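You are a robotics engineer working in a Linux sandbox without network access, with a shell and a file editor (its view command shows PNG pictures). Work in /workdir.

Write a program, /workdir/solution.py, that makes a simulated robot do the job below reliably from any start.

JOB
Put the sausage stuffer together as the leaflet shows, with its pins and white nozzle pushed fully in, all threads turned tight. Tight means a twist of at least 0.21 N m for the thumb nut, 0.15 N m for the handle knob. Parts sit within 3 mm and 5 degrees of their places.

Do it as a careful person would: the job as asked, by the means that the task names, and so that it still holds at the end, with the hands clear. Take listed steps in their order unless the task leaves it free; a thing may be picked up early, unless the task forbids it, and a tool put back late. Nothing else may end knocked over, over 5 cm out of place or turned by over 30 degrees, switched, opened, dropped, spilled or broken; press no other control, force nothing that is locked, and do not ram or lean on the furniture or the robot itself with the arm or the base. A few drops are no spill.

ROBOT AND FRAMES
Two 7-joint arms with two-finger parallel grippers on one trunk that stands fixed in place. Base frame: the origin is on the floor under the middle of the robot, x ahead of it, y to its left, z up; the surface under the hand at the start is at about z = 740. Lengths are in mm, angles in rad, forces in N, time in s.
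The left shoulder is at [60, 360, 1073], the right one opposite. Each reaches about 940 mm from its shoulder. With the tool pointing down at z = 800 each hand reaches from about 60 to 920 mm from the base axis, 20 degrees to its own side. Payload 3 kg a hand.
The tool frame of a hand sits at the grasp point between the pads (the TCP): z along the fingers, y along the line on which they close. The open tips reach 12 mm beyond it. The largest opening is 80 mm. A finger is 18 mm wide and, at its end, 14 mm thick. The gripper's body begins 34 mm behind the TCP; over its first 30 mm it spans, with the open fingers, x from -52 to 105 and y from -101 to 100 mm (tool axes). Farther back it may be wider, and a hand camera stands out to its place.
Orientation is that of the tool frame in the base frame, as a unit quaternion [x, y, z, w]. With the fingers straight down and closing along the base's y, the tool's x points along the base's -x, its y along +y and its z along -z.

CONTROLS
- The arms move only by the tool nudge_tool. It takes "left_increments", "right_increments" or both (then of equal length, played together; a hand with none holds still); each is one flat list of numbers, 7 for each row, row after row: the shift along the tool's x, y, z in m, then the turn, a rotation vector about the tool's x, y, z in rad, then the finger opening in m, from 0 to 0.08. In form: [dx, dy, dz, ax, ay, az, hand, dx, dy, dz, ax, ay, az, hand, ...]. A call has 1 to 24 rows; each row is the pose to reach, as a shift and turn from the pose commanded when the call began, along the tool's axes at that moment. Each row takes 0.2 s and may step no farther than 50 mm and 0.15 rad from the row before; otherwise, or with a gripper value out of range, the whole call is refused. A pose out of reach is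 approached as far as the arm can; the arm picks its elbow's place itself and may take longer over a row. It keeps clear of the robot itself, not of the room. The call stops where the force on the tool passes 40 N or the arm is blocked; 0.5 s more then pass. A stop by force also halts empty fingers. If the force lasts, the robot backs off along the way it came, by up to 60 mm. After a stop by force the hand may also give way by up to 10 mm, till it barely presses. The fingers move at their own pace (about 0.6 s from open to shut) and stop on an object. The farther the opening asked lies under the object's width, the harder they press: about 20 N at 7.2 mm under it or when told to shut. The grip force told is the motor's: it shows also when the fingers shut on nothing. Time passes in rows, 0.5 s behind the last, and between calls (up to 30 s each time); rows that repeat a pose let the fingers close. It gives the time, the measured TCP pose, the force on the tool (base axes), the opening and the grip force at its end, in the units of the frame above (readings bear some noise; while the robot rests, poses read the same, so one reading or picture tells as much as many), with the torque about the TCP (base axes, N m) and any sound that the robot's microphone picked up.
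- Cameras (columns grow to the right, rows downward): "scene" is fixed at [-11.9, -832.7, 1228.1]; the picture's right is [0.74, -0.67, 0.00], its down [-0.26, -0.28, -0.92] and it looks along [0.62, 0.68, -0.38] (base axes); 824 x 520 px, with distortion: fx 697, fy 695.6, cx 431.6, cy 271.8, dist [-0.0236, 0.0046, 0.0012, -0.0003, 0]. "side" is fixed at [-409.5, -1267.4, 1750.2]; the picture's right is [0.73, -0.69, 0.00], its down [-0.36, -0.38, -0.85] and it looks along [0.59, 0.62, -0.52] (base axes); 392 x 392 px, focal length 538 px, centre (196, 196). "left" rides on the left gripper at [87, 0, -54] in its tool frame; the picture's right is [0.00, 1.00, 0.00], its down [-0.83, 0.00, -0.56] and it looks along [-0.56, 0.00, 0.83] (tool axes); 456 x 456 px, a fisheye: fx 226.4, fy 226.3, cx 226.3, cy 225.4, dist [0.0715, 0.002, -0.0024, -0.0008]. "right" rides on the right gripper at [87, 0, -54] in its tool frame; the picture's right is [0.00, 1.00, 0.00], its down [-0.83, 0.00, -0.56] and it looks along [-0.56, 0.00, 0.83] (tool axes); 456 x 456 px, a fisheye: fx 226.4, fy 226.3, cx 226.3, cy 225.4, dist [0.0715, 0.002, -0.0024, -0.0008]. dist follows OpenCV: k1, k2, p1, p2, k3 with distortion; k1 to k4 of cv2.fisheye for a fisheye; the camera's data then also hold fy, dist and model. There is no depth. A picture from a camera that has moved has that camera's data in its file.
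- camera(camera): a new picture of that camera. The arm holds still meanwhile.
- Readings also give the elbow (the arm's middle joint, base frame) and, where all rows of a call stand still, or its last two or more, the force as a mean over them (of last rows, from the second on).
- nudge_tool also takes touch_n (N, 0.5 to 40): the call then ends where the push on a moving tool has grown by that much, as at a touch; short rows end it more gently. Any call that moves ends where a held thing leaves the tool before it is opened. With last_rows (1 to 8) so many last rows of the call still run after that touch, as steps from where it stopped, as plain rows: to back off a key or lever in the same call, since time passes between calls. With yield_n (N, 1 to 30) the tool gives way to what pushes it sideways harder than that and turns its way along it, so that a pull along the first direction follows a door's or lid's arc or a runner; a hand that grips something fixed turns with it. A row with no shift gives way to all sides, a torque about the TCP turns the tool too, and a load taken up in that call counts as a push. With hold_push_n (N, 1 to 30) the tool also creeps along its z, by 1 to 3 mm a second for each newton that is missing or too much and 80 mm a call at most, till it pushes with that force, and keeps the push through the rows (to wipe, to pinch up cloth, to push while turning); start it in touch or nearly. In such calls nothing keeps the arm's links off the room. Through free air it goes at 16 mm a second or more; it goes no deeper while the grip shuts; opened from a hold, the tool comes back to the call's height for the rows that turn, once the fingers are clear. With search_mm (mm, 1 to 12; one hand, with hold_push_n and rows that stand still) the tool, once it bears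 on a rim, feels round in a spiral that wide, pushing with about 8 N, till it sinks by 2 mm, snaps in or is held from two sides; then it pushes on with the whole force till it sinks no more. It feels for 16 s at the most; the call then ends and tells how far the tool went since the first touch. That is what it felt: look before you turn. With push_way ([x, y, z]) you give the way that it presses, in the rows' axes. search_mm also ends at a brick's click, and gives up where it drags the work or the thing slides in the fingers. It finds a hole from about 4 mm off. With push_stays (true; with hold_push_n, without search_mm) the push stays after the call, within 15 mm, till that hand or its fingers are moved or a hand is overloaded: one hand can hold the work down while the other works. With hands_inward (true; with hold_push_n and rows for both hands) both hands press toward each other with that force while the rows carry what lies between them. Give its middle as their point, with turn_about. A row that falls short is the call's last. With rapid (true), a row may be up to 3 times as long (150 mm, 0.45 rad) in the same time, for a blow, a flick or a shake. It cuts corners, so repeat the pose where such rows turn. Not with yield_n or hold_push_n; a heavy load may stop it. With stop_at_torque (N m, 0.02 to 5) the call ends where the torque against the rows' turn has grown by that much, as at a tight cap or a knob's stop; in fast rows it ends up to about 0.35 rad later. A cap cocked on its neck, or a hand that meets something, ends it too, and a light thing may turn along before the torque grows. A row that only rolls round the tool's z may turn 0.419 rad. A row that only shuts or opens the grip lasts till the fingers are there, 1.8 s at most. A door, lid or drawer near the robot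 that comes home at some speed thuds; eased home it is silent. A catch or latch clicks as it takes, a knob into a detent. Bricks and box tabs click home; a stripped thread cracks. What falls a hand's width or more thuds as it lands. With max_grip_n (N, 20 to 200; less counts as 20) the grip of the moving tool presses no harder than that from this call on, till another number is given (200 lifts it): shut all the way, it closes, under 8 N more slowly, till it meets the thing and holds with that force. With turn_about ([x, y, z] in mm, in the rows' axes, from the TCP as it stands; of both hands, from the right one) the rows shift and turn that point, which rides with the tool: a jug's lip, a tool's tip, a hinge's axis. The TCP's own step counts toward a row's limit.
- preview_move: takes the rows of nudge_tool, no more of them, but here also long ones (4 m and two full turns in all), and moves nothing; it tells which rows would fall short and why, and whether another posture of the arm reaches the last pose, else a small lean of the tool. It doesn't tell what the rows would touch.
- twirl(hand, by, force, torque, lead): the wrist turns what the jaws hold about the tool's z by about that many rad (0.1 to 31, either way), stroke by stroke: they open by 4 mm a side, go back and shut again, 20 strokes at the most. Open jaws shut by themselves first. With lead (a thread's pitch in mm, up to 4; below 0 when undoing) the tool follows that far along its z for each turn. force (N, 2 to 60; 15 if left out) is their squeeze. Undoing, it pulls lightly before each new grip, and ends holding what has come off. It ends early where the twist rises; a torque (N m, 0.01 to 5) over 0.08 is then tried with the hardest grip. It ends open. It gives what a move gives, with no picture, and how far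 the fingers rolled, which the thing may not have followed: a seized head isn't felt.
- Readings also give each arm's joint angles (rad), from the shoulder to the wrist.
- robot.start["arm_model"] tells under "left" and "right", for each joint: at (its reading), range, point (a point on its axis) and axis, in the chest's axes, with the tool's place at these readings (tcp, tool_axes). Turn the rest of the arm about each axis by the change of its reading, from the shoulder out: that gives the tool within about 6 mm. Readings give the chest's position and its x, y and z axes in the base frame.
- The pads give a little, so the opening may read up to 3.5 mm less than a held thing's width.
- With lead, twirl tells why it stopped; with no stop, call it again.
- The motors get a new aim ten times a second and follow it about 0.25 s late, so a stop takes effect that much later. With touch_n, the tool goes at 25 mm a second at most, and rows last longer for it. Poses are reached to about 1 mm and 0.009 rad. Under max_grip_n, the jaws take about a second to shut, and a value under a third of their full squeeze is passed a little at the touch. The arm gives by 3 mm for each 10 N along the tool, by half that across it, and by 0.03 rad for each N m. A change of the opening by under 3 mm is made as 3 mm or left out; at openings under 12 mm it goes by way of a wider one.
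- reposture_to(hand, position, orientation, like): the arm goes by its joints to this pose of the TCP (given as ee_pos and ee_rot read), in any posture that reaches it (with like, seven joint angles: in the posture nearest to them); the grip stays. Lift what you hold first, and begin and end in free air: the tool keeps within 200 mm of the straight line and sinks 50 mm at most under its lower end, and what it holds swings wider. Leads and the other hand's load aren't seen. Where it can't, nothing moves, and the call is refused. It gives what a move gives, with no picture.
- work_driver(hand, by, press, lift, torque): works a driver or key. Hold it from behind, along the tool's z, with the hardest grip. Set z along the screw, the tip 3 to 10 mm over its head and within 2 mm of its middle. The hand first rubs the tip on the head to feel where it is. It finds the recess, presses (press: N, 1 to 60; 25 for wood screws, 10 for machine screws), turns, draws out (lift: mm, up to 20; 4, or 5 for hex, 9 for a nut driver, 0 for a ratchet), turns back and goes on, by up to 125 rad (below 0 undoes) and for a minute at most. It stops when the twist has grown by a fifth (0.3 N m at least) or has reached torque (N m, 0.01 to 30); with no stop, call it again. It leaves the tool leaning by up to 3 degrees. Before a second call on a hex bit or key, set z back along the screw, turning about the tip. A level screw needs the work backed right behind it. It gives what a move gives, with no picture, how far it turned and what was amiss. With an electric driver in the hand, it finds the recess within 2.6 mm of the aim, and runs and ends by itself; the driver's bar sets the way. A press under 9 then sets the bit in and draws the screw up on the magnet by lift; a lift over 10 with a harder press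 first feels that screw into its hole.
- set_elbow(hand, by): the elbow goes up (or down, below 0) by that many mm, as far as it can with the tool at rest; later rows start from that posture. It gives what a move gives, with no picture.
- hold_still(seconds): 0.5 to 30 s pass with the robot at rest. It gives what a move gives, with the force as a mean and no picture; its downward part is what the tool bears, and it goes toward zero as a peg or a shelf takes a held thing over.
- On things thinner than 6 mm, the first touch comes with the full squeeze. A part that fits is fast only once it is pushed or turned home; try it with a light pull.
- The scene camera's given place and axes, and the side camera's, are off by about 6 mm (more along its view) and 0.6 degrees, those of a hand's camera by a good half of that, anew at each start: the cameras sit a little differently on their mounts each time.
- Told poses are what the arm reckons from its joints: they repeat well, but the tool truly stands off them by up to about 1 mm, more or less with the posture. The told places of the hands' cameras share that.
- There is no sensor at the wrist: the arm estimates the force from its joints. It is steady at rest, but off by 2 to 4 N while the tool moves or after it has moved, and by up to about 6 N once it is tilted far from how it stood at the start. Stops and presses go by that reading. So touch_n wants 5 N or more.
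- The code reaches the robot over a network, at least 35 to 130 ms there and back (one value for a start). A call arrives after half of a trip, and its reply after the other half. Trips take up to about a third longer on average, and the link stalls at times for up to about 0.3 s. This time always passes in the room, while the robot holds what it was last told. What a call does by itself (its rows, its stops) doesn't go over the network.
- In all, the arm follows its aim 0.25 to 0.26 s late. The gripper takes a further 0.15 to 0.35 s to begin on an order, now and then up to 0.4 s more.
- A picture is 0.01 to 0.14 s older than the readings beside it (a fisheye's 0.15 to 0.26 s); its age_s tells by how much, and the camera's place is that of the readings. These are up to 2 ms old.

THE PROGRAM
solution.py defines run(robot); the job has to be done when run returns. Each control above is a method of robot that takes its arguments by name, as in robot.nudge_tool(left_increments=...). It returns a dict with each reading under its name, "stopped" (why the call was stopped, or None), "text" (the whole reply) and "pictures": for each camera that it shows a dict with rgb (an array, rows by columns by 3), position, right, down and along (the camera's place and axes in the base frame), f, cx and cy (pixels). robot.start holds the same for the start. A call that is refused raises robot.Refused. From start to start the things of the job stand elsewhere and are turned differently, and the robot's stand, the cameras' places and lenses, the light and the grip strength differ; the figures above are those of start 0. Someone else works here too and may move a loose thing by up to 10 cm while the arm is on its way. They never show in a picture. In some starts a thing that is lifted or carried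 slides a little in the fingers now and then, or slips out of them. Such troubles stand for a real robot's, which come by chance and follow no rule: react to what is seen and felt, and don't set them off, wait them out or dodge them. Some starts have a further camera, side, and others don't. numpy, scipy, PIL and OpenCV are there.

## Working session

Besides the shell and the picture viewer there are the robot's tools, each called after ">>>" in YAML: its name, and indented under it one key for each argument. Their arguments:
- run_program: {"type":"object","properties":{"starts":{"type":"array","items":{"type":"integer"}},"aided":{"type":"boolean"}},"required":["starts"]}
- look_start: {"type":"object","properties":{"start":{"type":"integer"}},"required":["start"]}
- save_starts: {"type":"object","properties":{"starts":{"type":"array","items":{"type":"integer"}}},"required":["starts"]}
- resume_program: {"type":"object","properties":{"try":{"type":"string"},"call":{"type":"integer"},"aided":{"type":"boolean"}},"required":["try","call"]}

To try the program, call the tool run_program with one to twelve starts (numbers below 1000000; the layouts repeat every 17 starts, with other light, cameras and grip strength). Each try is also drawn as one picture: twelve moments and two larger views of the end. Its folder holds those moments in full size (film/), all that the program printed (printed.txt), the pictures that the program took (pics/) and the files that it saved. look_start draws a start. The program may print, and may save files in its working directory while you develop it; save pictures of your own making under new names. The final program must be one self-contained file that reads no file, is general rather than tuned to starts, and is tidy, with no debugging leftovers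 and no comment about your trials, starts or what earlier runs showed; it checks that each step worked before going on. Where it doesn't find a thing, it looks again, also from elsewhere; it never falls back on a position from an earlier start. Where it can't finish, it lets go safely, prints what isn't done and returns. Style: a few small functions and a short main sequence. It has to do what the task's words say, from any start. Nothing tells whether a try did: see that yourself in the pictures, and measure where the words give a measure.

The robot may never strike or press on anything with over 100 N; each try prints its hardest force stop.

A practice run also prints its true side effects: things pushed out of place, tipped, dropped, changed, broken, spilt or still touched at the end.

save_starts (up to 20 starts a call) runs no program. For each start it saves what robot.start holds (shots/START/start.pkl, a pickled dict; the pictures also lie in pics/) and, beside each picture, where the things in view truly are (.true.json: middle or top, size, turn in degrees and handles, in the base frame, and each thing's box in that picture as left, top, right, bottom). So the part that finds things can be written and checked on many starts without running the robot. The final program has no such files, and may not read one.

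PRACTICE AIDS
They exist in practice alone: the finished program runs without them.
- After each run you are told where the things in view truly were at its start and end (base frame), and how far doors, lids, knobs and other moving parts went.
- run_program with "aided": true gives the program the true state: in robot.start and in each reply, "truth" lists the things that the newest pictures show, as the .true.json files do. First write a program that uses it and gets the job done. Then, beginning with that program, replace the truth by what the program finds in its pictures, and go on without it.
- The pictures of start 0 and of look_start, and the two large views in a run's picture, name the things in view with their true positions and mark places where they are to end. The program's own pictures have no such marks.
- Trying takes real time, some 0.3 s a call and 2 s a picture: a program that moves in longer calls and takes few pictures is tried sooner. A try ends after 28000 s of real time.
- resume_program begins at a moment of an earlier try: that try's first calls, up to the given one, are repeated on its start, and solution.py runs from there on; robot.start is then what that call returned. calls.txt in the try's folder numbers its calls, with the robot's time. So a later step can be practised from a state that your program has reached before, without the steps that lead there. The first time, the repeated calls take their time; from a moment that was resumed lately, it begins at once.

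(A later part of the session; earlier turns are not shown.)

```bash
cd /workdir; cat src/a_shapes.py src/b_arm.py
```

```text
"""Puts the sausage stuffer together in the order of its leaflet. Lengths in mm, angles in degrees."""
import collections
import copy
import functools
import itertools

import cv2
import numpy as np
from scipy.spatial.transform import Rotation

TABLE = 740.0
UP = np.array([0.0, 0.0, 1.0])


class Trouble(Exception):
    """A step did not work."""


# ---------------------------------------------------------------- frames and shapes

def pose(at=(0, 0, 0), yaw=0.0, pitch=0.0, roll=0.0):
    T = np.eye(4)
    T[:3, :3] = Rotation.from_euler("ZYX", [yaw, pitch, roll], degrees=True).as_matrix()
    T[:3, 3] = at
    return T


def twist(v):
    """The pose of a shift and a rotation vector in rad."""
    T = np.eye(4)
    T[:3, :3] = cv2.Rodrigues(np.array(v[3:], float))[0]
    T[:3, 3] = v[:3]
    return T


def untwist(T):
    return np.r_[T[:3, 3], Rotation.from_matrix(T[:3, :3]).as_rotvec()]


def shifted(T, by):
    return twist([*by, 0, 0, 0]) @ T


def apply(T, points):
    return np.asarray(points, float) @ T[:3, :3].T + T[:3, 3]


def unit(v):
    return v / (np.linalg.norm(v, axis=-1, keepdims=True) + 1e-12)


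def across(v, axis):
    """The direction of the part of v that is square to a unit axis."""
    return unit(v - (v @ axis) * axis)


def heading(v):
    return np.degrees(np.arctan2(v[1], v[0]))


def wrap(angle):
    return (angle + 180) % 360 - 180


inv, norm = np.linalg.inv, np.linalg.norm


class Box:
    """A block, its edges rounded by the bevel. One without thickness is just an outline; one that is not seen
    is only an obstacle."""

    def __init__(self, x, y, z, frame=np.eye(4), seen=True, paint=None, bevel=0.0):
        low, high = np.array([x, y, z], float).T
        self.frame, self.half = frame @ pose((low + high) / 2), np.abs(high - low) / 2
        self.seen, self.paint, self.bevel = seen, paint, bevel

    @functools.cache
    def frame_lines(self, step):
        """Points along the twelve edges, with the way along the edge and the way out of it."""
        rows = []
        for axis, s, t in itertools.product(np.flatnonzero(self.half), (-1, 1), (-1, 1)):
            n, along, out = int(2 * self.half[axis] / step + 1.4), np.eye(3)[axis], np.roll([0, s, t], axis)
            rows += [((out + k * along) * (self.half - self.bevel), along, out) for k in (2 * np.arange(n) + 1) / n - 1]
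        return np.array(rows).swapaxes(0, 1)

    def edges(self, eye, step):
        points, along, out = self.frame_lines(step)
        grazing = out if eye is None or not self.bevel else unit(np.cross(along, points - eye))
        is_rim = np.abs((np.sign(grazing) * out).sum(1)) == 2
        keep = is_rim | (self.bevel < 2.5)
        return (points + self.bevel * out * np.where(is_rim[:, None], np.abs(grazing), 0.7))[keep], along[keep]

    def span(self, eye, rays):
        """Where rays from the eye go in and come out."""
        core = self.half - 0.2 - 0.31 * self.bevel
        a, b = (-core - eye) / rays, (core - eye) / rays
        return np.minimum(a, b).max(1), np.maximum(a, b).min(1)

    def excess(self, points):
        return np.abs(points) - self.half


class Round:
    """A cylinder or a cone along z. One without height is just a circle."""

    def __init__(self, radius, z, at=(0, 0), frame=np.eye(4), seen=True, paint=None):
        self.radii = np.broadcast_to(np.array(radius, float), 2)
        self.frame, self.seen, self.paint = frame @ pose((*at, (z[0] + z[1]) / 2)), seen, paint
        self.half = np.array([self.radii.max(), self.radii.max(), (z[1] - z[0]) / 2])

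    def edges(self, eye, step):
        h, n = self.half[2], max(int(2 * np.pi * self.half[0] / step + 0.4), 12)
        c, s = np.cos(np.arange(n) * 2 * np.pi / n), np.sin(np.arange(n) * 2 * np.pi / n)
        ends = list(zip(self.radii, (-h, h)))[:2 if h else 1]
        points = [np.stack([r * c, r * s, np.full(n, z)], 1) for r, z in ends]
        tangents = [np.stack([-s, c, 0 * c], 1)] * len(ends)
        eye = np.array([0, 1e4, 0]) if eye is None else eye
        for side in (-1, 1) if h else ():
            radius = self.radii.mean() + np.diff(self.radii)[0] * eye[2] / (2 * h)
            a = np.arctan2(eye[1], eye[0]) + side * np.arccos(np.clip(radius / (np.hypot(*eye[:2]) + 1e-6), -1, 1))
            low, high = (np.array([r * np.cos(a), r * np.sin(a), z]) for r, z in ends)
            n = int(2 * h / step + 1.4)
            points.append(low + np.outer((np.arange(n) + 0.5) / n, high - low))
            tangents.append(np.tile(unit(high - low), (n, 1)))
        return np.vstack(points), np.vstack(tangents)

    def span(self, eye, rays):
        h, r, flat = self.half[2] - 0.2, self.radii.min() - 0.2, (rays[:, :2] ** 2).sum(1)
        a, b, middle = (-h - eye[2]) / rays[:, 2], (h - eye[2]) / rays[:, 2], -rays[:, :2] @ eye[:2] / flat
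        square = middle ** 2 - (eye[:2] @ eye[:2] - r * r) / flat
        root = np.sign(square) * np.sqrt(np.abs(square))
        return np.maximum(np.minimum(a, b), middle - root), np.minimum(np.maximum(a, b), middle + root)

    def excess(self, points):
        radius = np.interp(points[:, 2], [-self.half[2], self.half[2]], self.radii)
        return np.stack([np.hypot(points[:, 0], points[:, 1]) - radius, np.abs(points[:, 2]) - self.half[2]], 1)


class Model:
    """Shapes that are joined rigidly."""

    def __init__(self, *shapes):
        self.shapes, self.paints = shapes, [s.paint for s in shapes if s.paint]
        self.solids = [(inv(s.frame), s) for s in shapes if s.half.min() > 0]
        self.cloud = np.vstack([apply(s.frame, s.edges(None, 7)[0]) for _, s in self.solids])
        self.middle, self.half = (self.cloud.min(0) + self.cloud.max(0)) / 2, np.ptp(self.cloud, axis=0) / 2
        self.radius = norm(self.cloud - self.middle, axis=1).max()

    def outline(self, eye, step):
        edges = [(s.frame, *s.edges((eye - s.frame[:3, 3]) @ s.frame[:3, :3], step)) for s in self.shapes if s.seen]
        return np.vstack([apply(T, p) for T, p, _ in edges]), np.vstack([t @ T[:3, :3].T for T, _, t in edges])

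    def hides(self, eye, points):
        hidden = np.zeros(len(points), bool)
        for T, shape in self.solids:
            near, far = shape.span(apply(T, eye), (points - eye) @ T[:3, :3].T + 1e-9)
            hidden |= (near < far) & (near < 1) & (far > 0)
        return hidden

    def distance(self, points):
        excesses = [shape.excess(apply(T, points)) for T, shape in self.solids]
        return np.min([norm(np.maximum(e, 0), axis=1) + np.minimum(e.max(1), 0) for e in excesses], 0)

    @functools.cache
    def painting(self, paint):
        """Points inside a paint, and points round it that are clear of the model."""
        painted = Model(*(s for s in self.shapes if s.paint == paint))
        points = painted.middle + (painted.half + 14) * np.random.default_rng(0).uniform(-1, 1, (30000, 3))
        depth = painted.distance(points)
        return points[depth < -0.5][:50], points[(depth < 14) & (self.distance(points) > 4)][:2000]

    def probes(self, T):
        """The main paint with those points at pose T, less the ones that lie over or under the model."""
        inside, around = self.painting(self.paints[0])
        return self.paints[0], apply(T, inside), apply(T, around[~self.hides(1e5 * T[2, :3], around - 300 * T[2, :3])][:100])

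    def gap(self, other, T, most):
        """How near another model, at pose T in this one's frame, comes; up to most."""
        if norm(apply(T, other.middle) - self.middle) < self.radius + other.radius + most:
            for model, points in ((self, apply(T, other.cloud)), (other, apply(inv(T), self.cloud))):
                points = points[(np.abs(points - model.middle) < model.half + most).all(1)]
                most = min(most, model.distance(points).min()) if len(points) else most
        return most


LYING = pose(roll=90)
LEANING = pose((0, -96, 0), roll=-28)


def base_shapes():
    yield from (Box((-125, 125), (-78, 70), (0, 16), paint="red", bevel=3), Round(48.9, (16, 24.2)), Round(45.85, (24.2, 24.2)),
                Round(3.2, (16, 45), (67.4, 50)))
    for side in (-1, 1):
        x = 88 * side
        yield from (Box((x - 16.8, x + 16.8), (-12.8, 12.8), (16, 56)), Box((x - 10.55, x + 10.55), (-7.55, 7.55), (56, 56)),
                    Box((15.4 * side, 21.2 * side), (-67, -55), (16, 44)))
        yield from (Round(3.5, (y, y), (x, 40.5), LYING) for y in (-12.8, 12.8))


def nozzle_model(tip, paint):
    return Model(*(Round(r, z, paint=paint) for r, z in ((9.8, (0, 25)), (15.3, (25, 31)), ((11.2, tip), (31, 115)))))


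MODELS = {
    "base": Model(*base_shapes()),
    "holder": Model(Box((-80, 80), (-62.5, 12.5), (0, 6), seen=False), Box((-80, 80), (12.5, 62.5), (0, 30), paint="wood"),
                    *(Box((x, x + 8), (-53, -12), (6, 26), seen=False) for x in (-50, 27))),
    "leaflet": Model(Box((-210, 210), (0, 2), (3, 300), LEANING), Box((-210, 210), (0, 2), (3, 150), LEANING, False, "paper"),
                     Box((-130, 130), (-60, 97), (0, 3), seen=False), Box((-130, 130), (0, 45), (0, 170), seen=False)),
    "yellow nozzle": nozzle_model(5.3, "yellow"),
    "white nozzle": nozzle_model(8.5, "white"),
    "column": Model(Box((-10, 10), (-7, 7), (0, 150), paint="steel"), Round(3.7, (150, 176))),
    "pin": Model(Box((-9, 9), (-8, 8), (4, 30), paint="blue", bevel=2), Round(2.9, (-29.2, 4), paint="steel")),
    "barrel": Model(Round(43, (0, 115)), Round(38, (100, 115), seen=False, paint="black"), Round(40.1, (115, 115)),
                    Round(14.5, (41, 72), (0, 24.5), LYING, paint="steel"), Round(10.8, (72, 72), (0, 24.5), LYING)),
    "plunger": Model(Round(38.8, (0, 20), paint="white"), Round(7, (20, 190)), Round(3.8, (190, 219))),
    "cover": Model(Round(39, (0, 8), seen=False), Round(46, (8, 12), paint="green"), Round(15, (12, 28)), Round(7.7, (28, 28))),
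    "bar": Model(Box((-106, 106), (-16, 16), (0, 12), paint="red"), Round(8.1, (12, 12)),
                 *(Round(4.8, (12, 12), (x, 0)) for x in (-88, 88))),
    "handle": Model(Box((-50, 50), (-13, 13), (0, 16), paint="brown", bevel=0.8), Round(5, (16, 16))),
    "nut": Model(Round(9, (0, 8), seen=False), Round(15.7, (8, 21.5), paint="black")),
    "knob": Model(Round(9, (0, 8), seen=False), Round(13.8, (8, 23.3), paint="orange")),
}
# After what turn about its own axis a thing is the same again; those that are not named are round.
PERIODS = {"base": 360, "holder": 360, "leaflet": 360, "barrel": 360, "column": 180, "pin": 180, "bar": 180, "handle": 180}
LOOKALIKES = {"barrel": [pose(yaw=yaw) for yaw in range(0, 360, 4)], "pin": [pose(), pose((0, 0, 34), pitch=180)]}
ON_THE_TABLE = ["base", "leaflet", "holder", "cover", "plunger", "barrel", "bar", "pin", "pin", "knob", "handle", "nut", "nut"]
HOLDER_LOAD = [("column", pose((-50, 37.5, 6))), ("column", pose((5, 37.5, 6))), ("yellow nozzle", pose((58, 37.5, 30))),
               ("white nozzle", pose((-59, -32.5, 29.5), 90) @ LYING)]
# The ways in which a part can lie, the usual one first: how far its axis is tipped, and its turn about that axis.
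RESTS = {
    "yellow nozzle": [(0, 0), (96.8, 0)], "white nozzle": [(94.6, 0), (0, 0)], "column": [(0, 0), (90, 0), (90, 90)],
    "pin": [(90, 0), (180, 0)], "barrel": [(0, 0), (180, 0), (90, 65), (90, -65)], "plunger": [(0, 0), (100, 0)],
    "cover": [(0, 0), (180, 0), (153, 0)], "bar": [(0, 0), (90, 0)], "handle": [(0, 0), (90, 0)],
    "nut": [(0, 0), (90, 0), (180, 0)], "knob": [(0, 0), (90, 0), (180, 0)],
}


def rests(kind):
    """These ways as poses on the table, with the thing's middle over the origin."""
    model, turns = MODELS[kind], [pose(roll=tip) @ pose(yaw=spin) for tip, spin in RESTS.get(kind, [(0, 0)])]
    return [shifted(T, [0, -apply(T, model.middle * UP)[1], TABLE - apply(T, model.cloud)[:, 2].min()]) for T in turns]


def turnings(kind, rest, step):
    """A rest in all its different turns on the table."""
    period = PERIODS.get(kind, 1) if abs(rest[2, 2]) > 0.99 else 360
    return [pose(yaw=yaw) @ rest for yaw in range(0, period, step)]


def gripper_shapes(opening):
    yield from (Box((-22, 22), (-101, 101), (-62, -34)), Box((-31, 31), (-103, 103), (-104, -62)))
    for side in (-1, 1):
        y = side * opening / 2
        yield from (Box((-9, 9), (y, y + 14 * side), (-8, 12)), Box((-11, 11), (y + 4 * side, y + 27 * side), (-34, -8)))


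@functools.cache
def hand_model(opening):
    """The gripper with its back block, the wrist, the camera and the camera's stalk."""
    return Model(*gripper_shapes(opening), Box((-52, -22), (-17, 17), (-83, -45)), Round(50, (-260, -104)),
                 Box((-35, 35), (-95, 95), (-145, -104)), Box((-13, 13), (-13, 13), (-26, -2), pose((87, 0, -54), pitch=-34)),
                 Box((0, 66), (-6, 6), (-6, 6), pose((26, 0, -96), pitch=-25)))


class Thing:
    """A part or an obstacle. Its place is given in the frame of what it sits on, or of the room. The ideal is the
    place on the base that it is meant to take; gripped is its place in the fingers when it was taken, or last slid.
    It is done once it is home, and tight."""

    def __init__(self, kind, place, on=None):
        self.kind, self.model, self.place, self.on = kind, MODELS.get(kind), place, on
        self.ideal, self.gripped, self.done = None, None, False

    @property
    def pose(self):
        return self.place if self.on is None else self.on.pose @ self.place

    def put(self, T, on=None):
        self.place, self.on, self.done = T if on is None else inv(on.pose) @ T, on, False

    def rides(self, other):
        return self is other or self.on is other or (isinstance(self.on, Thing) and self.on.rides(other))


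# ---------------------------------------------------------------- arms

DOWN = pose(pitch=180)
HOMES = {"left": (680, 330, 1250), "right": (560, -570, 1100)}
SHELF = np.array([540, 1300])  # y and z from which on the shelf on the left wall may be met


def tool_pose(at, yaw=0.0, tilt=0.0):
    """The fingers point down and by the tilt towards the yaw; the camera rides behind them."""
    return pose(at, yaw, -tilt) @ DOWN


def upright(T):
    """The same pose without its tilt."""
    lean = unit(np.cross(-UP, T[:3, 2])) * np.arccos(np.clip(-T[2, 2], -1, 1))
    return tool_pose(T[:3, 3], heading(-(twist([0, 0, 0, *-lean]) @ T)[:3, 0]))


class Arm:
    def __init__(self, robot, side):
        self.robot, self.side, self.sign = robot, side, 1 if side == "left" else -1
        self.shoulder = np.add(robot.start["chest position"], robot.start["arm_model"][side]["point"][0])
        self.home, self.opening = tool_pose(HOMES[side]), 80.0
        self.mount, self.wood = np.zeros(6), None  # how its camera sits, and the tint of the table in that camera
        self.read(robot.start)

    def read(self, reply):
        self.reply = reply
        self.pose = twist([*reply[self.side + "_ee_pos"], *Rotation.from_quat(reply[self.side + "_ee_rot"]).as_rotvec()])
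        self.width, self.twist = reply[self.side + "_gripper_width"], -self.pose[:3, 2] @ reply[self.side + "_moment"]
        return reply

    def nudge(self, poses, openings=None, **options):
        """One call through these poses. Returns why it stopped, if it did."""
        rows = []
        for T, opening in zip(poses, openings or [self.opening] * len(poses)):
            step = untwist(inv(self.pose) @ T)
            rows += [*step[:3] / 1000, *step[3:], opening / 1000]
            self.opening = opening
        return self.read(self.robot.nudge_tool(**{self.side + "_increments": [float(v) for v in rows]}, **options))["stopped"]

    def joints(self, T):
        """About where the wrist and the elbow are at this pose, and how far the hand is rolled from mid-range."""
        flange = T[:3, 3] - 207 * T[:3, 2]
        out = across(flange - self.shoulder, T[:3, 2])
        wrist = flange - 88 * out
        line = wrist - self.shoulder
        along = (327 ** 2 - 393 ** 2 + line @ line) / (2 * norm(line))
        above = across(-T[:3, 2], unit(line)) * np.sqrt(max(327 ** 2 - along ** 2, 0))
        roll = wrap(heading([-out @ T[:3, 0], -out @ T[:3, 1]]) + 45 * self.sign)
        return wrist, self.shoulder + along * unit(line) + above, roll

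    def forearm(self, T):
        """Points along the middle of the forearm, and along its bulge to the left."""
        wrist, elbow, _ = self.joints(T)
        middle = wrist + np.outer(np.linspace(0, 1, 9), elbow - wrist)
        return np.vstack([middle, middle[:4] + 55 * unit(np.cross(wrist - self.shoulder, T[:3, 2]))])

    def strain(self, T):
        """0 at ease; from 1 on the pose is out of reach."""
        wrist, elbow, roll = self.joints(T)
        stretch, to_shelf = norm(wrist - self.shoulder), min(norm(np.maximum(SHELF - wrist[1:], 0)), SHELF[0] + 15 - elbow[1])
        return max((stretch - 600) / 111, (400 - stretch) / 110, (abs(roll) - 110) / 40, (-self.sign * T[1, 3] - 200) / 100,
                   (175 - to_shelf) / 35, 0)

    def effort(self, T):
        strain = self.strain(T)
        return 6 * strain ** 2 + (self.joints(T)[2] / 300) ** 2 if strain < 1 else np.inf

    def within_reach(self, T):
        """The pose, drawn towards the shoulder if it is too far off."""
        while norm(self.joints(T)[0] - self.shoulder) > 705 and norm(T[:2, 3] - self.shoulder[:2]) > 300:
            T = shifted(T, 10 * unit((self.shoulder - T[:3, 3]) * [1, 1, 0]))
        return T

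    def line(self, start, end, step=40.0):
        """Poses from start to end, the hand rolling the way that its joint allows."""
        ends = []
        for T in (start, end):
            lean, yaw = untwist(T @ inv(upright(T)))[3:], heading(-upright(T)[:3, 0])
            middle = heading(T[:3, 3] - self.shoulder) - 45 * self.sign + self.joints(T)[2]
            ends.append(np.r_[T[:3, 3], lean, np.radians(middle + wrap(yaw - middle))])
        change = ends[1] - ends[0]
        n = max(int(np.ceil(max(norm(change[:3]) / step, norm(change[3:]) / 0.125) - 1e-6)), 1)
        return [twist(v[:6]) @ twist([0, 0, 0, 0, 0, v[6]]) @ DOWN for v in ends[0] + np.outer(np.arange(1, n + 1) / n, change)]

    def follow(self, *waypoints, step=40.0, **options):
        """Goes through the waypoints. Returns why it stopped, if it did."""
        poses = [T for a, b in zip((self.pose, *waypoints), waypoints) for T in self.line(a, b, step)]
        for first in range(0, len(poses), 20):
            stretch = self.line(self.pose, poses[first], 48) + poses[first + 1:first + 20]
            stopped = self.nudge(stretch, **options)
            miss = untwist(inv(self.pose) @ stretch[-1])
            if stopped or norm(miss[:3]) > 25 or norm(miss[3:]) > 0.12:
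                return stopped or "it cannot get there"

    def move(self, *waypoints, step=25.0):
        """A move on which nothing should be met."""
        stopped = self.follow(*waypoints, step=step)
        if stopped:
            raise Trouble("the %s arm stopped: %s" % (self.side, stopped))

    def feel(self, goal, way, force=7):
        """Goes slowly till the goal or a touch. Returns how far the goal still is, against the way."""
        stopped = self.follow(goal, step=3.5, touch_n=force)
        if stopped and "left the tool" in stopped:
            raise Trouble("the %s arm stopped: %s" % (self.side, stopped))
        return (self.pose - goal)[:3, 3] @ way

    def settle(self, T, within=0.3):
        """Takes out what is left of the error after a move through free air."""
        for _ in range(3):
            error = untwist(inv(self.pose) @ T)
            if norm(error[:3]) < within and norm(error[3:]) < within / 80:
                break
            self.move(T)

    def wound_up(self):
        """Whether the upper arm has drifted round, so that the elbow no longer keeps on top."""
        return abs(self.reply[self.side + "_joint angles"][2]) > 0.7

    def unwind(self):
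        self.read(self.robot.reposture_to(hand=self.side, position=self.pose[:3, 3].tolist(), like=[0, 0, 0, 2.1, 0, 1, 0],
                                          orientation=Rotation.from_matrix(self.pose[:3, :3]).as_quat().tolist()))

    def jaws(self, opening):
        self.nudge([self.pose] * 3, [opening] * 3)
```

```bash
cd /workdir; cat src/c_vision.py src/d_bench.py
```

```text
# ---------------------------------------------------------------- pictures

# Mean and spread of log red / green, log green / blue and log brightness, against the wood of the table.
PAINTS = {
    "red": ((0.8, -0.13, -0.9), (0.3, 0.1, 0.6)), "green": ((-0.72, 0.12, -0.75), (0.25, 0.13, 0.6)),
    "blue": ((-0.6, -0.68, -0.55), (0.25, 0.2, 0.6)), "orange": ((0.45, 0.58, -0.45), (0.14, 0.3, 0.6)),
    "yellow": ((0.1, 0.88, -0.5), (0.1, 0.33, 0.6)), "brown": ((0.14, 0.01, -0.62), (0.055, 0.07, 0.35)),
    "white": ((-0.125, -0.2, 0.2), (0.05, 0.07, 0.4)), "black": ((-0.125, -0.215, -1.35), (0.08, 0.1, 0.6)),
    "paper": ((-0.1, -0.18, 0.1), (0.06, 0.07, 0.5)), "steel": ((-0.1, -0.17, -0.3), (0.06, 0.09, 0.9)),
    "wood": ((0.085, 0.13, -0.2), (0.04, 0.06, 0.3)),
}


class View:
    """A picture of a hand's camera, taken at rest."""

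    def __init__(self, arm, picture):
        self.arm, self.tool, self.opening, self.lens = arm, arm.pose, arm.width, picture
        self.hand = Model(*gripper_shapes(arm.width))
        self.rgb = picture["rgb"].astype(np.float32)
        axes = np.array([picture[k] for k in ("right", "down", "along")]).T
        self.told = twist([*picture["position"], *Rotation.from_matrix(axes).as_rotvec()])

    @property
    def frame(self):
        return self.told @ twist(self.arm.mount)

    def raw_tint(self):
        return np.log(cv2.GaussianBlur(self.rgb, (0, 0), 0.7) + 6) @ np.float32([[1, 0, 1 / 3], [-1, 1, 1 / 3], [0, -1, 1 / 3]])

    def tint(self):
        tint = self.raw_tint() - self.arm.wood
        is_wood = (np.abs(tint) < (0.03, 0.04, 0.5)).all(2)
        return tint - np.float32([0, 0, np.median(np.r_[tint[is_wood, 2], np.zeros(3000)])])

    def unexplained(self, things):
        """1 for the pixels that show neither the hand nor one of these things."""
        size = self.rgb.shape[0]
        mask = cv2.circle(np.zeros((size, size), np.float32), (size // 2, size // 2), int(0.56 * size), 1, -1)
        for T, model in [(self.tool, self.hand), *((t.pose, t.model) for t in things)]:
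            for _, shape in model.solids:
                corners = self.project(apply(T @ shape.frame, shape.edges(None, 15)[0]))
                cv2.fillConvexPoly(mask, cv2.convexHull(corners.clip(-size, 2 * size).astype(np.int32)), 0)
        return cv2.erode(mask, np.ones((3, 3)))

    def project(self, points):
        frame = self.frame
        q = (points - frame[:3, 3]) @ frame[:3, :3]
        r = np.hypot(q[..., 0], q[..., 1]) + 1e-9
        angle = np.arctan2(r, q[..., 2])
        bent = angle * np.polyval([*self.lens["dist"][::-1], 1], angle ** 2) / r
        return q[..., :2] * bent[..., None] * [self.lens["f"], self.lens["fy"]] + [self.lens["cx"], self.lens["cy"]]

    def likeness(self, points, paint):
        return likeness(sample(self.tint, self.project(points)[None]), paint)[0]

    def sees(self, points, things):
        eye, size = self.frame[:3, 3], self.rgb.shape[0]
        px = self.project(points) - size / 2
        free = (np.abs(px).max(1) < 0.48 * size) & (np.hypot(*px.T) < 0.55 * size)
        rays = unit(points - eye)
        for T, model in [(self.tool, self.hand), *((t.pose, t.model) for t in things)]:
            middle = apply(T, model.middle) - eye
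            near = free & (middle @ middle - (rays @ middle) ** 2 < (model.radius + 5) ** 2)
            if near.any():
                free[near] = ~model.hides(apply(inv(T), eye), apply(inv(T), points[near]))
        return free

    def edges(self, points, tangents, reach):
        """The strongest edge within reach pixels of each point: its place, its normal and its contrast."""
        px = self.project(points)
        along = unit(self.project(points + 0.1 * tangents) - px)
        normal = along[:, ::-1] * [1, -1]
        s = np.arange(-np.ceil(reach) - 1, np.ceil(reach) + 1.1, 0.5)
        line = px[:, None] + s[:, None] * normal[:, None]
        profile = sum(sample(self.rgb, line + k * along[:, None], cv2.INTER_CUBIC) for k in (-1, 0, 1)) / 3
        contrast = norm(profile[:, 3:-1] - profile[:, 1:-3], axis=2)
        light = np.maximum(profile, 0) ** 2.2
        slope = norm(light[:, 2:] - light[:, :-2], axis=2)
        a, b, c = slope[:, :-2], slope[:, 1:-1], slope[:, 2:]
        contrast *= (b >= a) & (b >= c)
        best = np.argmax(contrast * np.exp(-(s[2:-2] / reach) ** 2), 1)
        a, b, c, contrast = (v[np.arange(len(px)), best] for v in (a, b, c, contrast))
        offset = s[2:-2][best] + 0.25 * np.clip((c - a) / np.maximum(2 * b - a - c, 1e-6), -1, 1)
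        return px + offset[:, None] * normal, normal, contrast

    def pad_edges(self):
        """The borders of the black finger pads: points and tangents."""
        lines = [((8.4, 9.6, -4), (0, 0, 11.5)), ((-6.5, 9.1, -6.3), (13, 0, 0)), ((8.4, 3, 9.2), (0, 4, 0)), ((-9, 2, -6.3), (0, 4, 0))]
        marks = np.array([[np.add(start, (0, self.opening / 2, 0)) + k * np.array(along), along]
                          for start, along in lines for k in np.linspace(0, 1, 8)])
        marks = np.vstack([marks, marks * [1, -1, 1]])
        return apply(self.tool, marks[:, 0]), unit(marks[:, 1]) @ self.tool[:3, :3].T

    def hits(self, points, tangents, within):
        """For each point, from 0 to 1, whether an edge runs right under it."""
        found, _, contrast = self.edges(points, tangents, 2.8 * within)
        return np.clip(contrast / 10, 0, 1) * np.exp(-(norm(found - self.project(points), axis=1) / within) ** 2)


def likeness(tint, paint):
    """How near a tint comes to the paint, from 0 to 1."""
    mean, spread = np.float32(PAINTS[paint])
    return np.exp(-0.5 * (((tint - mean) / spread) ** 2).sum(-1))


def sample(image, pixels, how=cv2.INTER_LINEAR):
    return cv2.remap(image, pixels.astype(np.float32), None, how)


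FLAT = (6, 6, 0, 0, 0, 4)


def visible_outline(view, thing, things):
    """The edge points of a thing that the view shows, in the thing's frame, about two pixels apart."""
    T = thing.pose
    eye = apply(inv(T), view.frame[:3, 3])
    points, tangents = thing.model.outline(eye, max(round(norm(eye - thing.model.middle) / 55) / 2, 1))
    placed = apply(T, points)
    keep = view.sees(placed, things) & (placed[:, 2] > TABLE + 2.5)
    return points[keep], tangents[keep] @ T[:3, :3].T


def jogged(T, v):
    """A pose shifted, and turned on the spot, along the room's axes."""
    return pose(T[:3, 3]) @ twist(v) @ shifted(T, -T[:3, 3])


def fit(views, loose, things, reaches=(4, 3, 2, 1.5, 1.2), mounts=()):
    """Moves things, and camera mounts, till the model's edges lie on the pictures' edges.

    loose gives for each thing how far it may be off: three shifts and three turns, along the tool's axes if it
    is held, along its own if it sits on something, else along the room's."""
    if not loose and not mounts:
        return
    starts = [(thing, thing.place) for thing in loose]
    spread = np.concatenate([np.r_[s[:3], np.radians(s[3:])] for s in loose.values()] + [[3, 3, 3, 0.006, 0.006, 0.006]] * len(mounts))
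    x = np.concatenate([np.zeros(6 * len(loose))] + [arm.mount for arm in mounts])
    free = np.flatnonzero(spread)

    def adopt(values):
        values = values.reshape(-1, 6)
        for (thing, start), v in zip(starts, values):
            thing.place = twist(v) @ start if isinstance(thing.on, Arm) else start @ twist(v) if thing.on else jogged(start, v)
        for arm, v in zip(mounts, values[len(starts):]):
            arm.mount = v.copy()

    def misses(values):
        adopt(values)
        return np.concatenate([((view.project(apply(thing.pose, points)) - found) * normal).sum(1)
                               for view, thing, points, found, normal, _ in marks])

    for reach in reaches:
        marks = [(view, Thing(None, pose()), view.pad_edges()[0], *view.edges(*view.pad_edges(), reach))
                 for view in views if view.arm in mounts]
        for view, thing in itertools.product(views, things):
            if any(thing.rides(other) for other in loose):
                points, tangents = visible_outline(view, thing, things)
                if len(points):
                    marks.append((view, thing, points, *view.edges(apply(thing.pose, points), tangents, reach)))
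        if not marks:
            return
        strength = np.clip(np.concatenate([m[-1] for m in marks]) / 12, 0, 1) ** 2
        miss = misses(x)
        J = np.stack([(misses(x + 1e-4 * spread * (np.arange(len(x)) == i)) - miss) / 1e-4 for i in free], 1)
        step = np.zeros(len(free))
        for _ in range(8):
            weight = strength / (1 + ((miss + J @ step) / (0.35 * reach)) ** 2) ** 2
            step = -np.linalg.solve(J.T @ (J * weight[:, None]) + np.eye(len(free)), J.T @ (weight * miss) + x[free] / spread[free])
        x[free] += step * spread[free]
        adopt(x)


def agreement(views, thing, things, within=0.9):
    """The share of the thing's outline that has an edge right under it, and how many points that rests on."""
    hit, length, count = 0, 1e-9, 0
    for view in views:
        points, tangents = visible_outline(view, thing, things)
        if len(points):
            points = apply(thing.pose, points)
            lengths = norm(view.project(points + tangents) - view.project(points), axis=1)
            lengths *= norm(apply(thing.pose, thing.model.middle) - view.frame[:3, 3])
            hit, length, count = hit + view.hits(points, tangents, within) @ lengths, length + lengths.sum(), count + len(points)
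    return hit / length, count


# ---------------------------------------------------------------- finding things

CELL, LEVEL = 4.0, 8.0
TABLE_AREA = np.array([[280, -720], [1120, 480]])


def finer(grid):
    return cv2.resize(grid, None, fx=3, fy=3)


class Colours:
    """How well the paints suit the space over an area of the table, level by level, in all views together."""

    def __init__(self, views, known, area):
        coarse = np.stack(np.meshgrid(*(np.arange(*ends, 3 * CELL) for ends in area.T), indexing="ij"), -1)
        masks = [view.unexplained(known) for view in views]

        @functools.cache
        def images(paint):
            return [np.dstack([likeness(view.tint, paint) * mask, mask]) for view, mask in zip(views, masks)]

        @functools.cache
        def layer(paint, level):
            points = np.dstack([coarse, np.full(coarse.shape[:2], TABLE + (level + 0.5) * LEVEL)])
            total = sum(sample(image, finer(view.project(points))) for view, image in zip(views, images(paint)))
            return np.pad(total[..., 0] / np.maximum(total[..., 1], 1), 80)

        self.grid, self.layer = finer(coarse), layer

    def mean(self, paint, points):
        """The mean over these points, for every shift of them over the area."""
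        cells, (n, m) = np.c_[np.round(points[:, :2] / CELL) + 80, (points[:, 2] - TABLE) // LEVEL].astype(int), self.grid.shape[:2]
        cells = cells[cells[:, 2] >= 0]
        return sum(self.layer(paint, level)[i:i + n, j:j + m] for i, j, level in cells) / len(cells)

    def peaks(self, probes, T):
        """The best places for these probes, turned as in T, with their scores."""
        score = np.mean([self.mean(paint, apply(T, inside)) - self.mean(paint, apply(T, around)) for paint, inside, around in probes], 0)
        cells = np.argwhere((score == cv2.dilate(score, np.ones((9, 9)))) & (score > 0.5 * score.max()))
        return [(score[i, j], shifted(T, [*self.grid[i, j], 0])) for i, j in cells]


def guesses(group, colours, rest):
    """Poses at which the colours suit a thing in this rest, with its riders."""
    probes = [t.model.probes(rest @ inv(group[0].pose) @ t.pose) for t in group]
    turns = turnings(group[0].kind, rest, int(np.clip(700 / group[0].model.radius, 3, 10)))
    return [(score, T @ rest) for turned in turns for score, T in colours.peaks(probes, turned @ inv(rest))]


def colouring(views, thing, things, layer=0):
    """How well a paint of the thing shows where it is thought to be, and the share of it that the best view has in sight."""
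    paint = thing.model.paints[layer]
    inside = apply(thing.pose, thing.model.painting(paint)[0])
    others = [t for t in things if t is not thing and t is not thing.on]
    seen = [view.likeness(inside, paint)[view.sees(inside, others)] for view in views]
    return np.concatenate([*seen, [0]]).mean(), max(map(len, seen)) / len(inside)


def evidence(views, group, things, within=1.0):
    """How strongly the pictures' edges speak for these things being where they are thought to be."""
    share, count = np.array([agreement(views, t, things, within) for t in group]).T
    return (share - 0.2) @ count / (count.sum() + 200) ** 0.5


def try_places(thing, places, views, things, within=1.0):
    """Leaves the thing at the one of these places that suits the pictures best."""
    def rating(place):
        thing.place = place
        return evidence(views, [thing], things, within) * (0.5 + colouring(views, thing, things, -1)[0])

    thing.place = max(places, key=rating)


def find(thing, views, things, ways, area=TABLE_AREA):
    """Searches the area for a thing that rests in one of these ways, and leaves it at the best place."""
    group = [thing] + [t for t in things if t is not thing and t.rides(thing) and t.kind != "column"]
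    others = [t for t in things if not t.rides(thing)]
    colours = Colours(views, others, area)
    reaches = np.geomspace(max(6, thing.model.radius / 25), 1.5, 5)

    def rated(guess, reaches=()):
        thing.put(guess[1])
        nearest = sorted(views, key=lambda view: norm(view.frame[:2, 3] - guess[1][:2, 3]))[:4]
        fit(nearest, {thing: FLAT}, things, reaches)
        return guess[0], thing.pose, guess[0] * evidence(nearest, group, things, 1 if len(reaches) else 2)

    best = sorted((guess for rest in ways for guess in guesses(group, colours, rest)), key=lambda guess: -guess[0])
    best = [guess for guess in best[:200] if all(t.model.gap(thing.model, inv(t.pose) @ guess[1], 0) > -4 for t in others)]
    best = sorted((rated(guess) for guess in best[:50 * len(ways)] if guess[0] > 0.7 * best[0][0]), key=lambda guess: -guess[2])
    thing.put(max((rated(guess, reaches) for guess in best[:8]), key=lambda guess: guess[2], default=(0, thing.pose))[1])
    fit(views, {thing: FLAT}, things, (2, 1.5))


def table_tint(views):
    points = np.array(list(itertools.product(range(500, 900, 10), range(-550, 350, 10), [TABLE])))
    return np.median(np.vstack([sample(view.raw_tint(), view.project(points[view.sees(points, [])])[None])[0] for view in views]), 0)


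def find_pads(views):
    """Sets the mount of these views' camera roughly, by where the finger pads appear."""
    def hits(shift):
        views[0].arm.mount = np.r_[shift, 0.0, 0.0, 0.0]
        return sum(view.hits(*view.pad_edges(), 2).sum() for view in views[:3])

    hits(max(itertools.product(np.arange(-9, 10, 1.5), np.arange(-9, 10, 1.5), range(-12, 13, 4)), key=hits))


# ---------------------------------------------------------------- getting about

class Bench:
    """The arms, and what is known of the things on the table."""

    def __init__(self, robot):
        self.robot, self.arms = robot, [Arm(robot, side) for side in ("right", "left")]
        self.things = [Thing(kind, pose()) for kind in ON_THE_TABLE]
        self.things += [Thing(kind, place, *self.all("holder")) for kind, place in HOLDER_LOAD]
        self.edge = self.handled = None

    def all(self, kind):
        return [t for t in self.things if t.kind == kind]

    @property
    def base(self):
        return self.things[0]

    def with_things(self, things):
        bench = copy.copy(self)
        bench.things = things
        return bench

    def seated(self, seat):
        return next((t for t in self.all(seat.kind) if t.on is self.base and norm(t.place[:3, 3] - seat.place[:3, 3]) < 15), None)

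    def undone(self):
        return [seat for seat in SEATS if not (self.seated(seat) and self.seated(seat).done)]

    def loose(self):
        return [t for t in self.things if t.kind in GRIPS and not t.rides(self.base)]

    def load(self, arm):
        return [t for t in self.things if t.rides(arm)]

    def room(self, arm, T, opening, ignore=(), most=30.0):
        """How far the arm at pose T, with its load, stays from the table and the things on it."""
        load = self.load(arm)
        bodies = [(hand_model(round(arm.width if load else opening)), T)] + [(t.model, T @ inv(arm.pose) @ t.pose) for t in load if t not in ignore]
        forearm, base = arm.forearm(T), self.base
        most = min(most, forearm[:, 2].min() - 90 - TABLE, *(3 * (apply(P, model.cloud)[:, 2].min() - TABLE) for model, P in bodies))
        for thing in self.things:
            if most > 0 and thing not in load and thing not in ignore:
                back, doubt = inv(thing.pose), 0 if thing.rides(base) or thing.kind == "holder" else 5
                if norm(apply(back, forearm) - thing.model.middle, axis=1).min() < thing.model.radius + 110:
                    most = min(most, thing.model.distance(apply(back, forearm)).min() - 75)
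                for model, P in bodies:
                    most = thing.model.gap(model, back @ P, most + doubt) - doubt
        return most

    def route(self, arm, goal):
        """Waypoints to the goal: straight if that is free, else over the things."""
        ends = (arm.pose, goal)
        rooms = [self.room(arm, T, arm.opening) - 2 for T in ends]
        is_far = norm(goal[:2, 3] - arm.pose[:2, 3]) > 100 and not self.load(arm)

        def shortfall(T):
            wanted = min(22, *(room + 0.15 * norm(T[:2, 3] - end[:2, 3]) for room, end in zip(rooms, ends)))
            return max(wanted - self.room(arm, T, arm.opening), 50 * (arm.strain(T) - 1.05))

        tried = []
        for height in range(int(TABLE + 300 if is_far else min(T[2, 3] for T in ends)), 1300, 40):
            for corners in (ends, map(upright, ends)):
                way = [shifted(T, UP * max(height - T[2, 3], 0)) for T in corners]
                span = way[1][:3, 3] - way[0][:3, 3]
                if norm(span) > 250:
                    way[1:1] = upright(shifted(way[0], 0.2 * span)), upright(shifted(way[1], -0.2 * span))
                way = [*(arm.within_reach(T) for T in way), goal]
                tried.append((max(shortfall(T) for a, b in zip((arm.pose, *way), way) for T in arm.line(a, b, 25)), way))
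                if tried[-1][0] <= 0:
                    return way
        worst, way = cheapest(tried) or (np.inf, None)
        if worst > 15:
            raise Trouble("no free way for the %s arm" % arm.side)
        return way

    def travel(self, arm, goal):
        arm.move(*self.route(arm, goal), step=25 if self.load(arm) else 40)

    def park(self, arm):
        if norm(arm.pose[:3, 3] - arm.home[:3, 3]) > 20:
            self.travel(arm, arm.home)
        if arm.wound_up():
            arm.unwind()

    def turn_to(self, arm, opening):
        """Gives this arm the table to itself."""
        for other in self.arms:
            if other is not arm or arm.wound_up():
                self.park(other)
        arm.opening = opening

    def look(self, arm):
        arm.read(self.robot.hold_still(seconds=0.6))
        return View(arm, self.robot.camera(camera=arm.side)["pictures"][arm.side])

    def look_from(self, arm, T):
        self.travel(arm, T)
        return self.look(arm)

    def look_from_above(self, arm, T, height):
        poses = [arm.within_reach(shifted(P, UP * h)) for P in (upright(T), T) for h in range(height, 400, 30)]
        return self.look_from(arm, next((P for P in poses if arm.strain(P) < 1 and self.room(arm, P, arm.opening) > 25), poses[-1]))
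```

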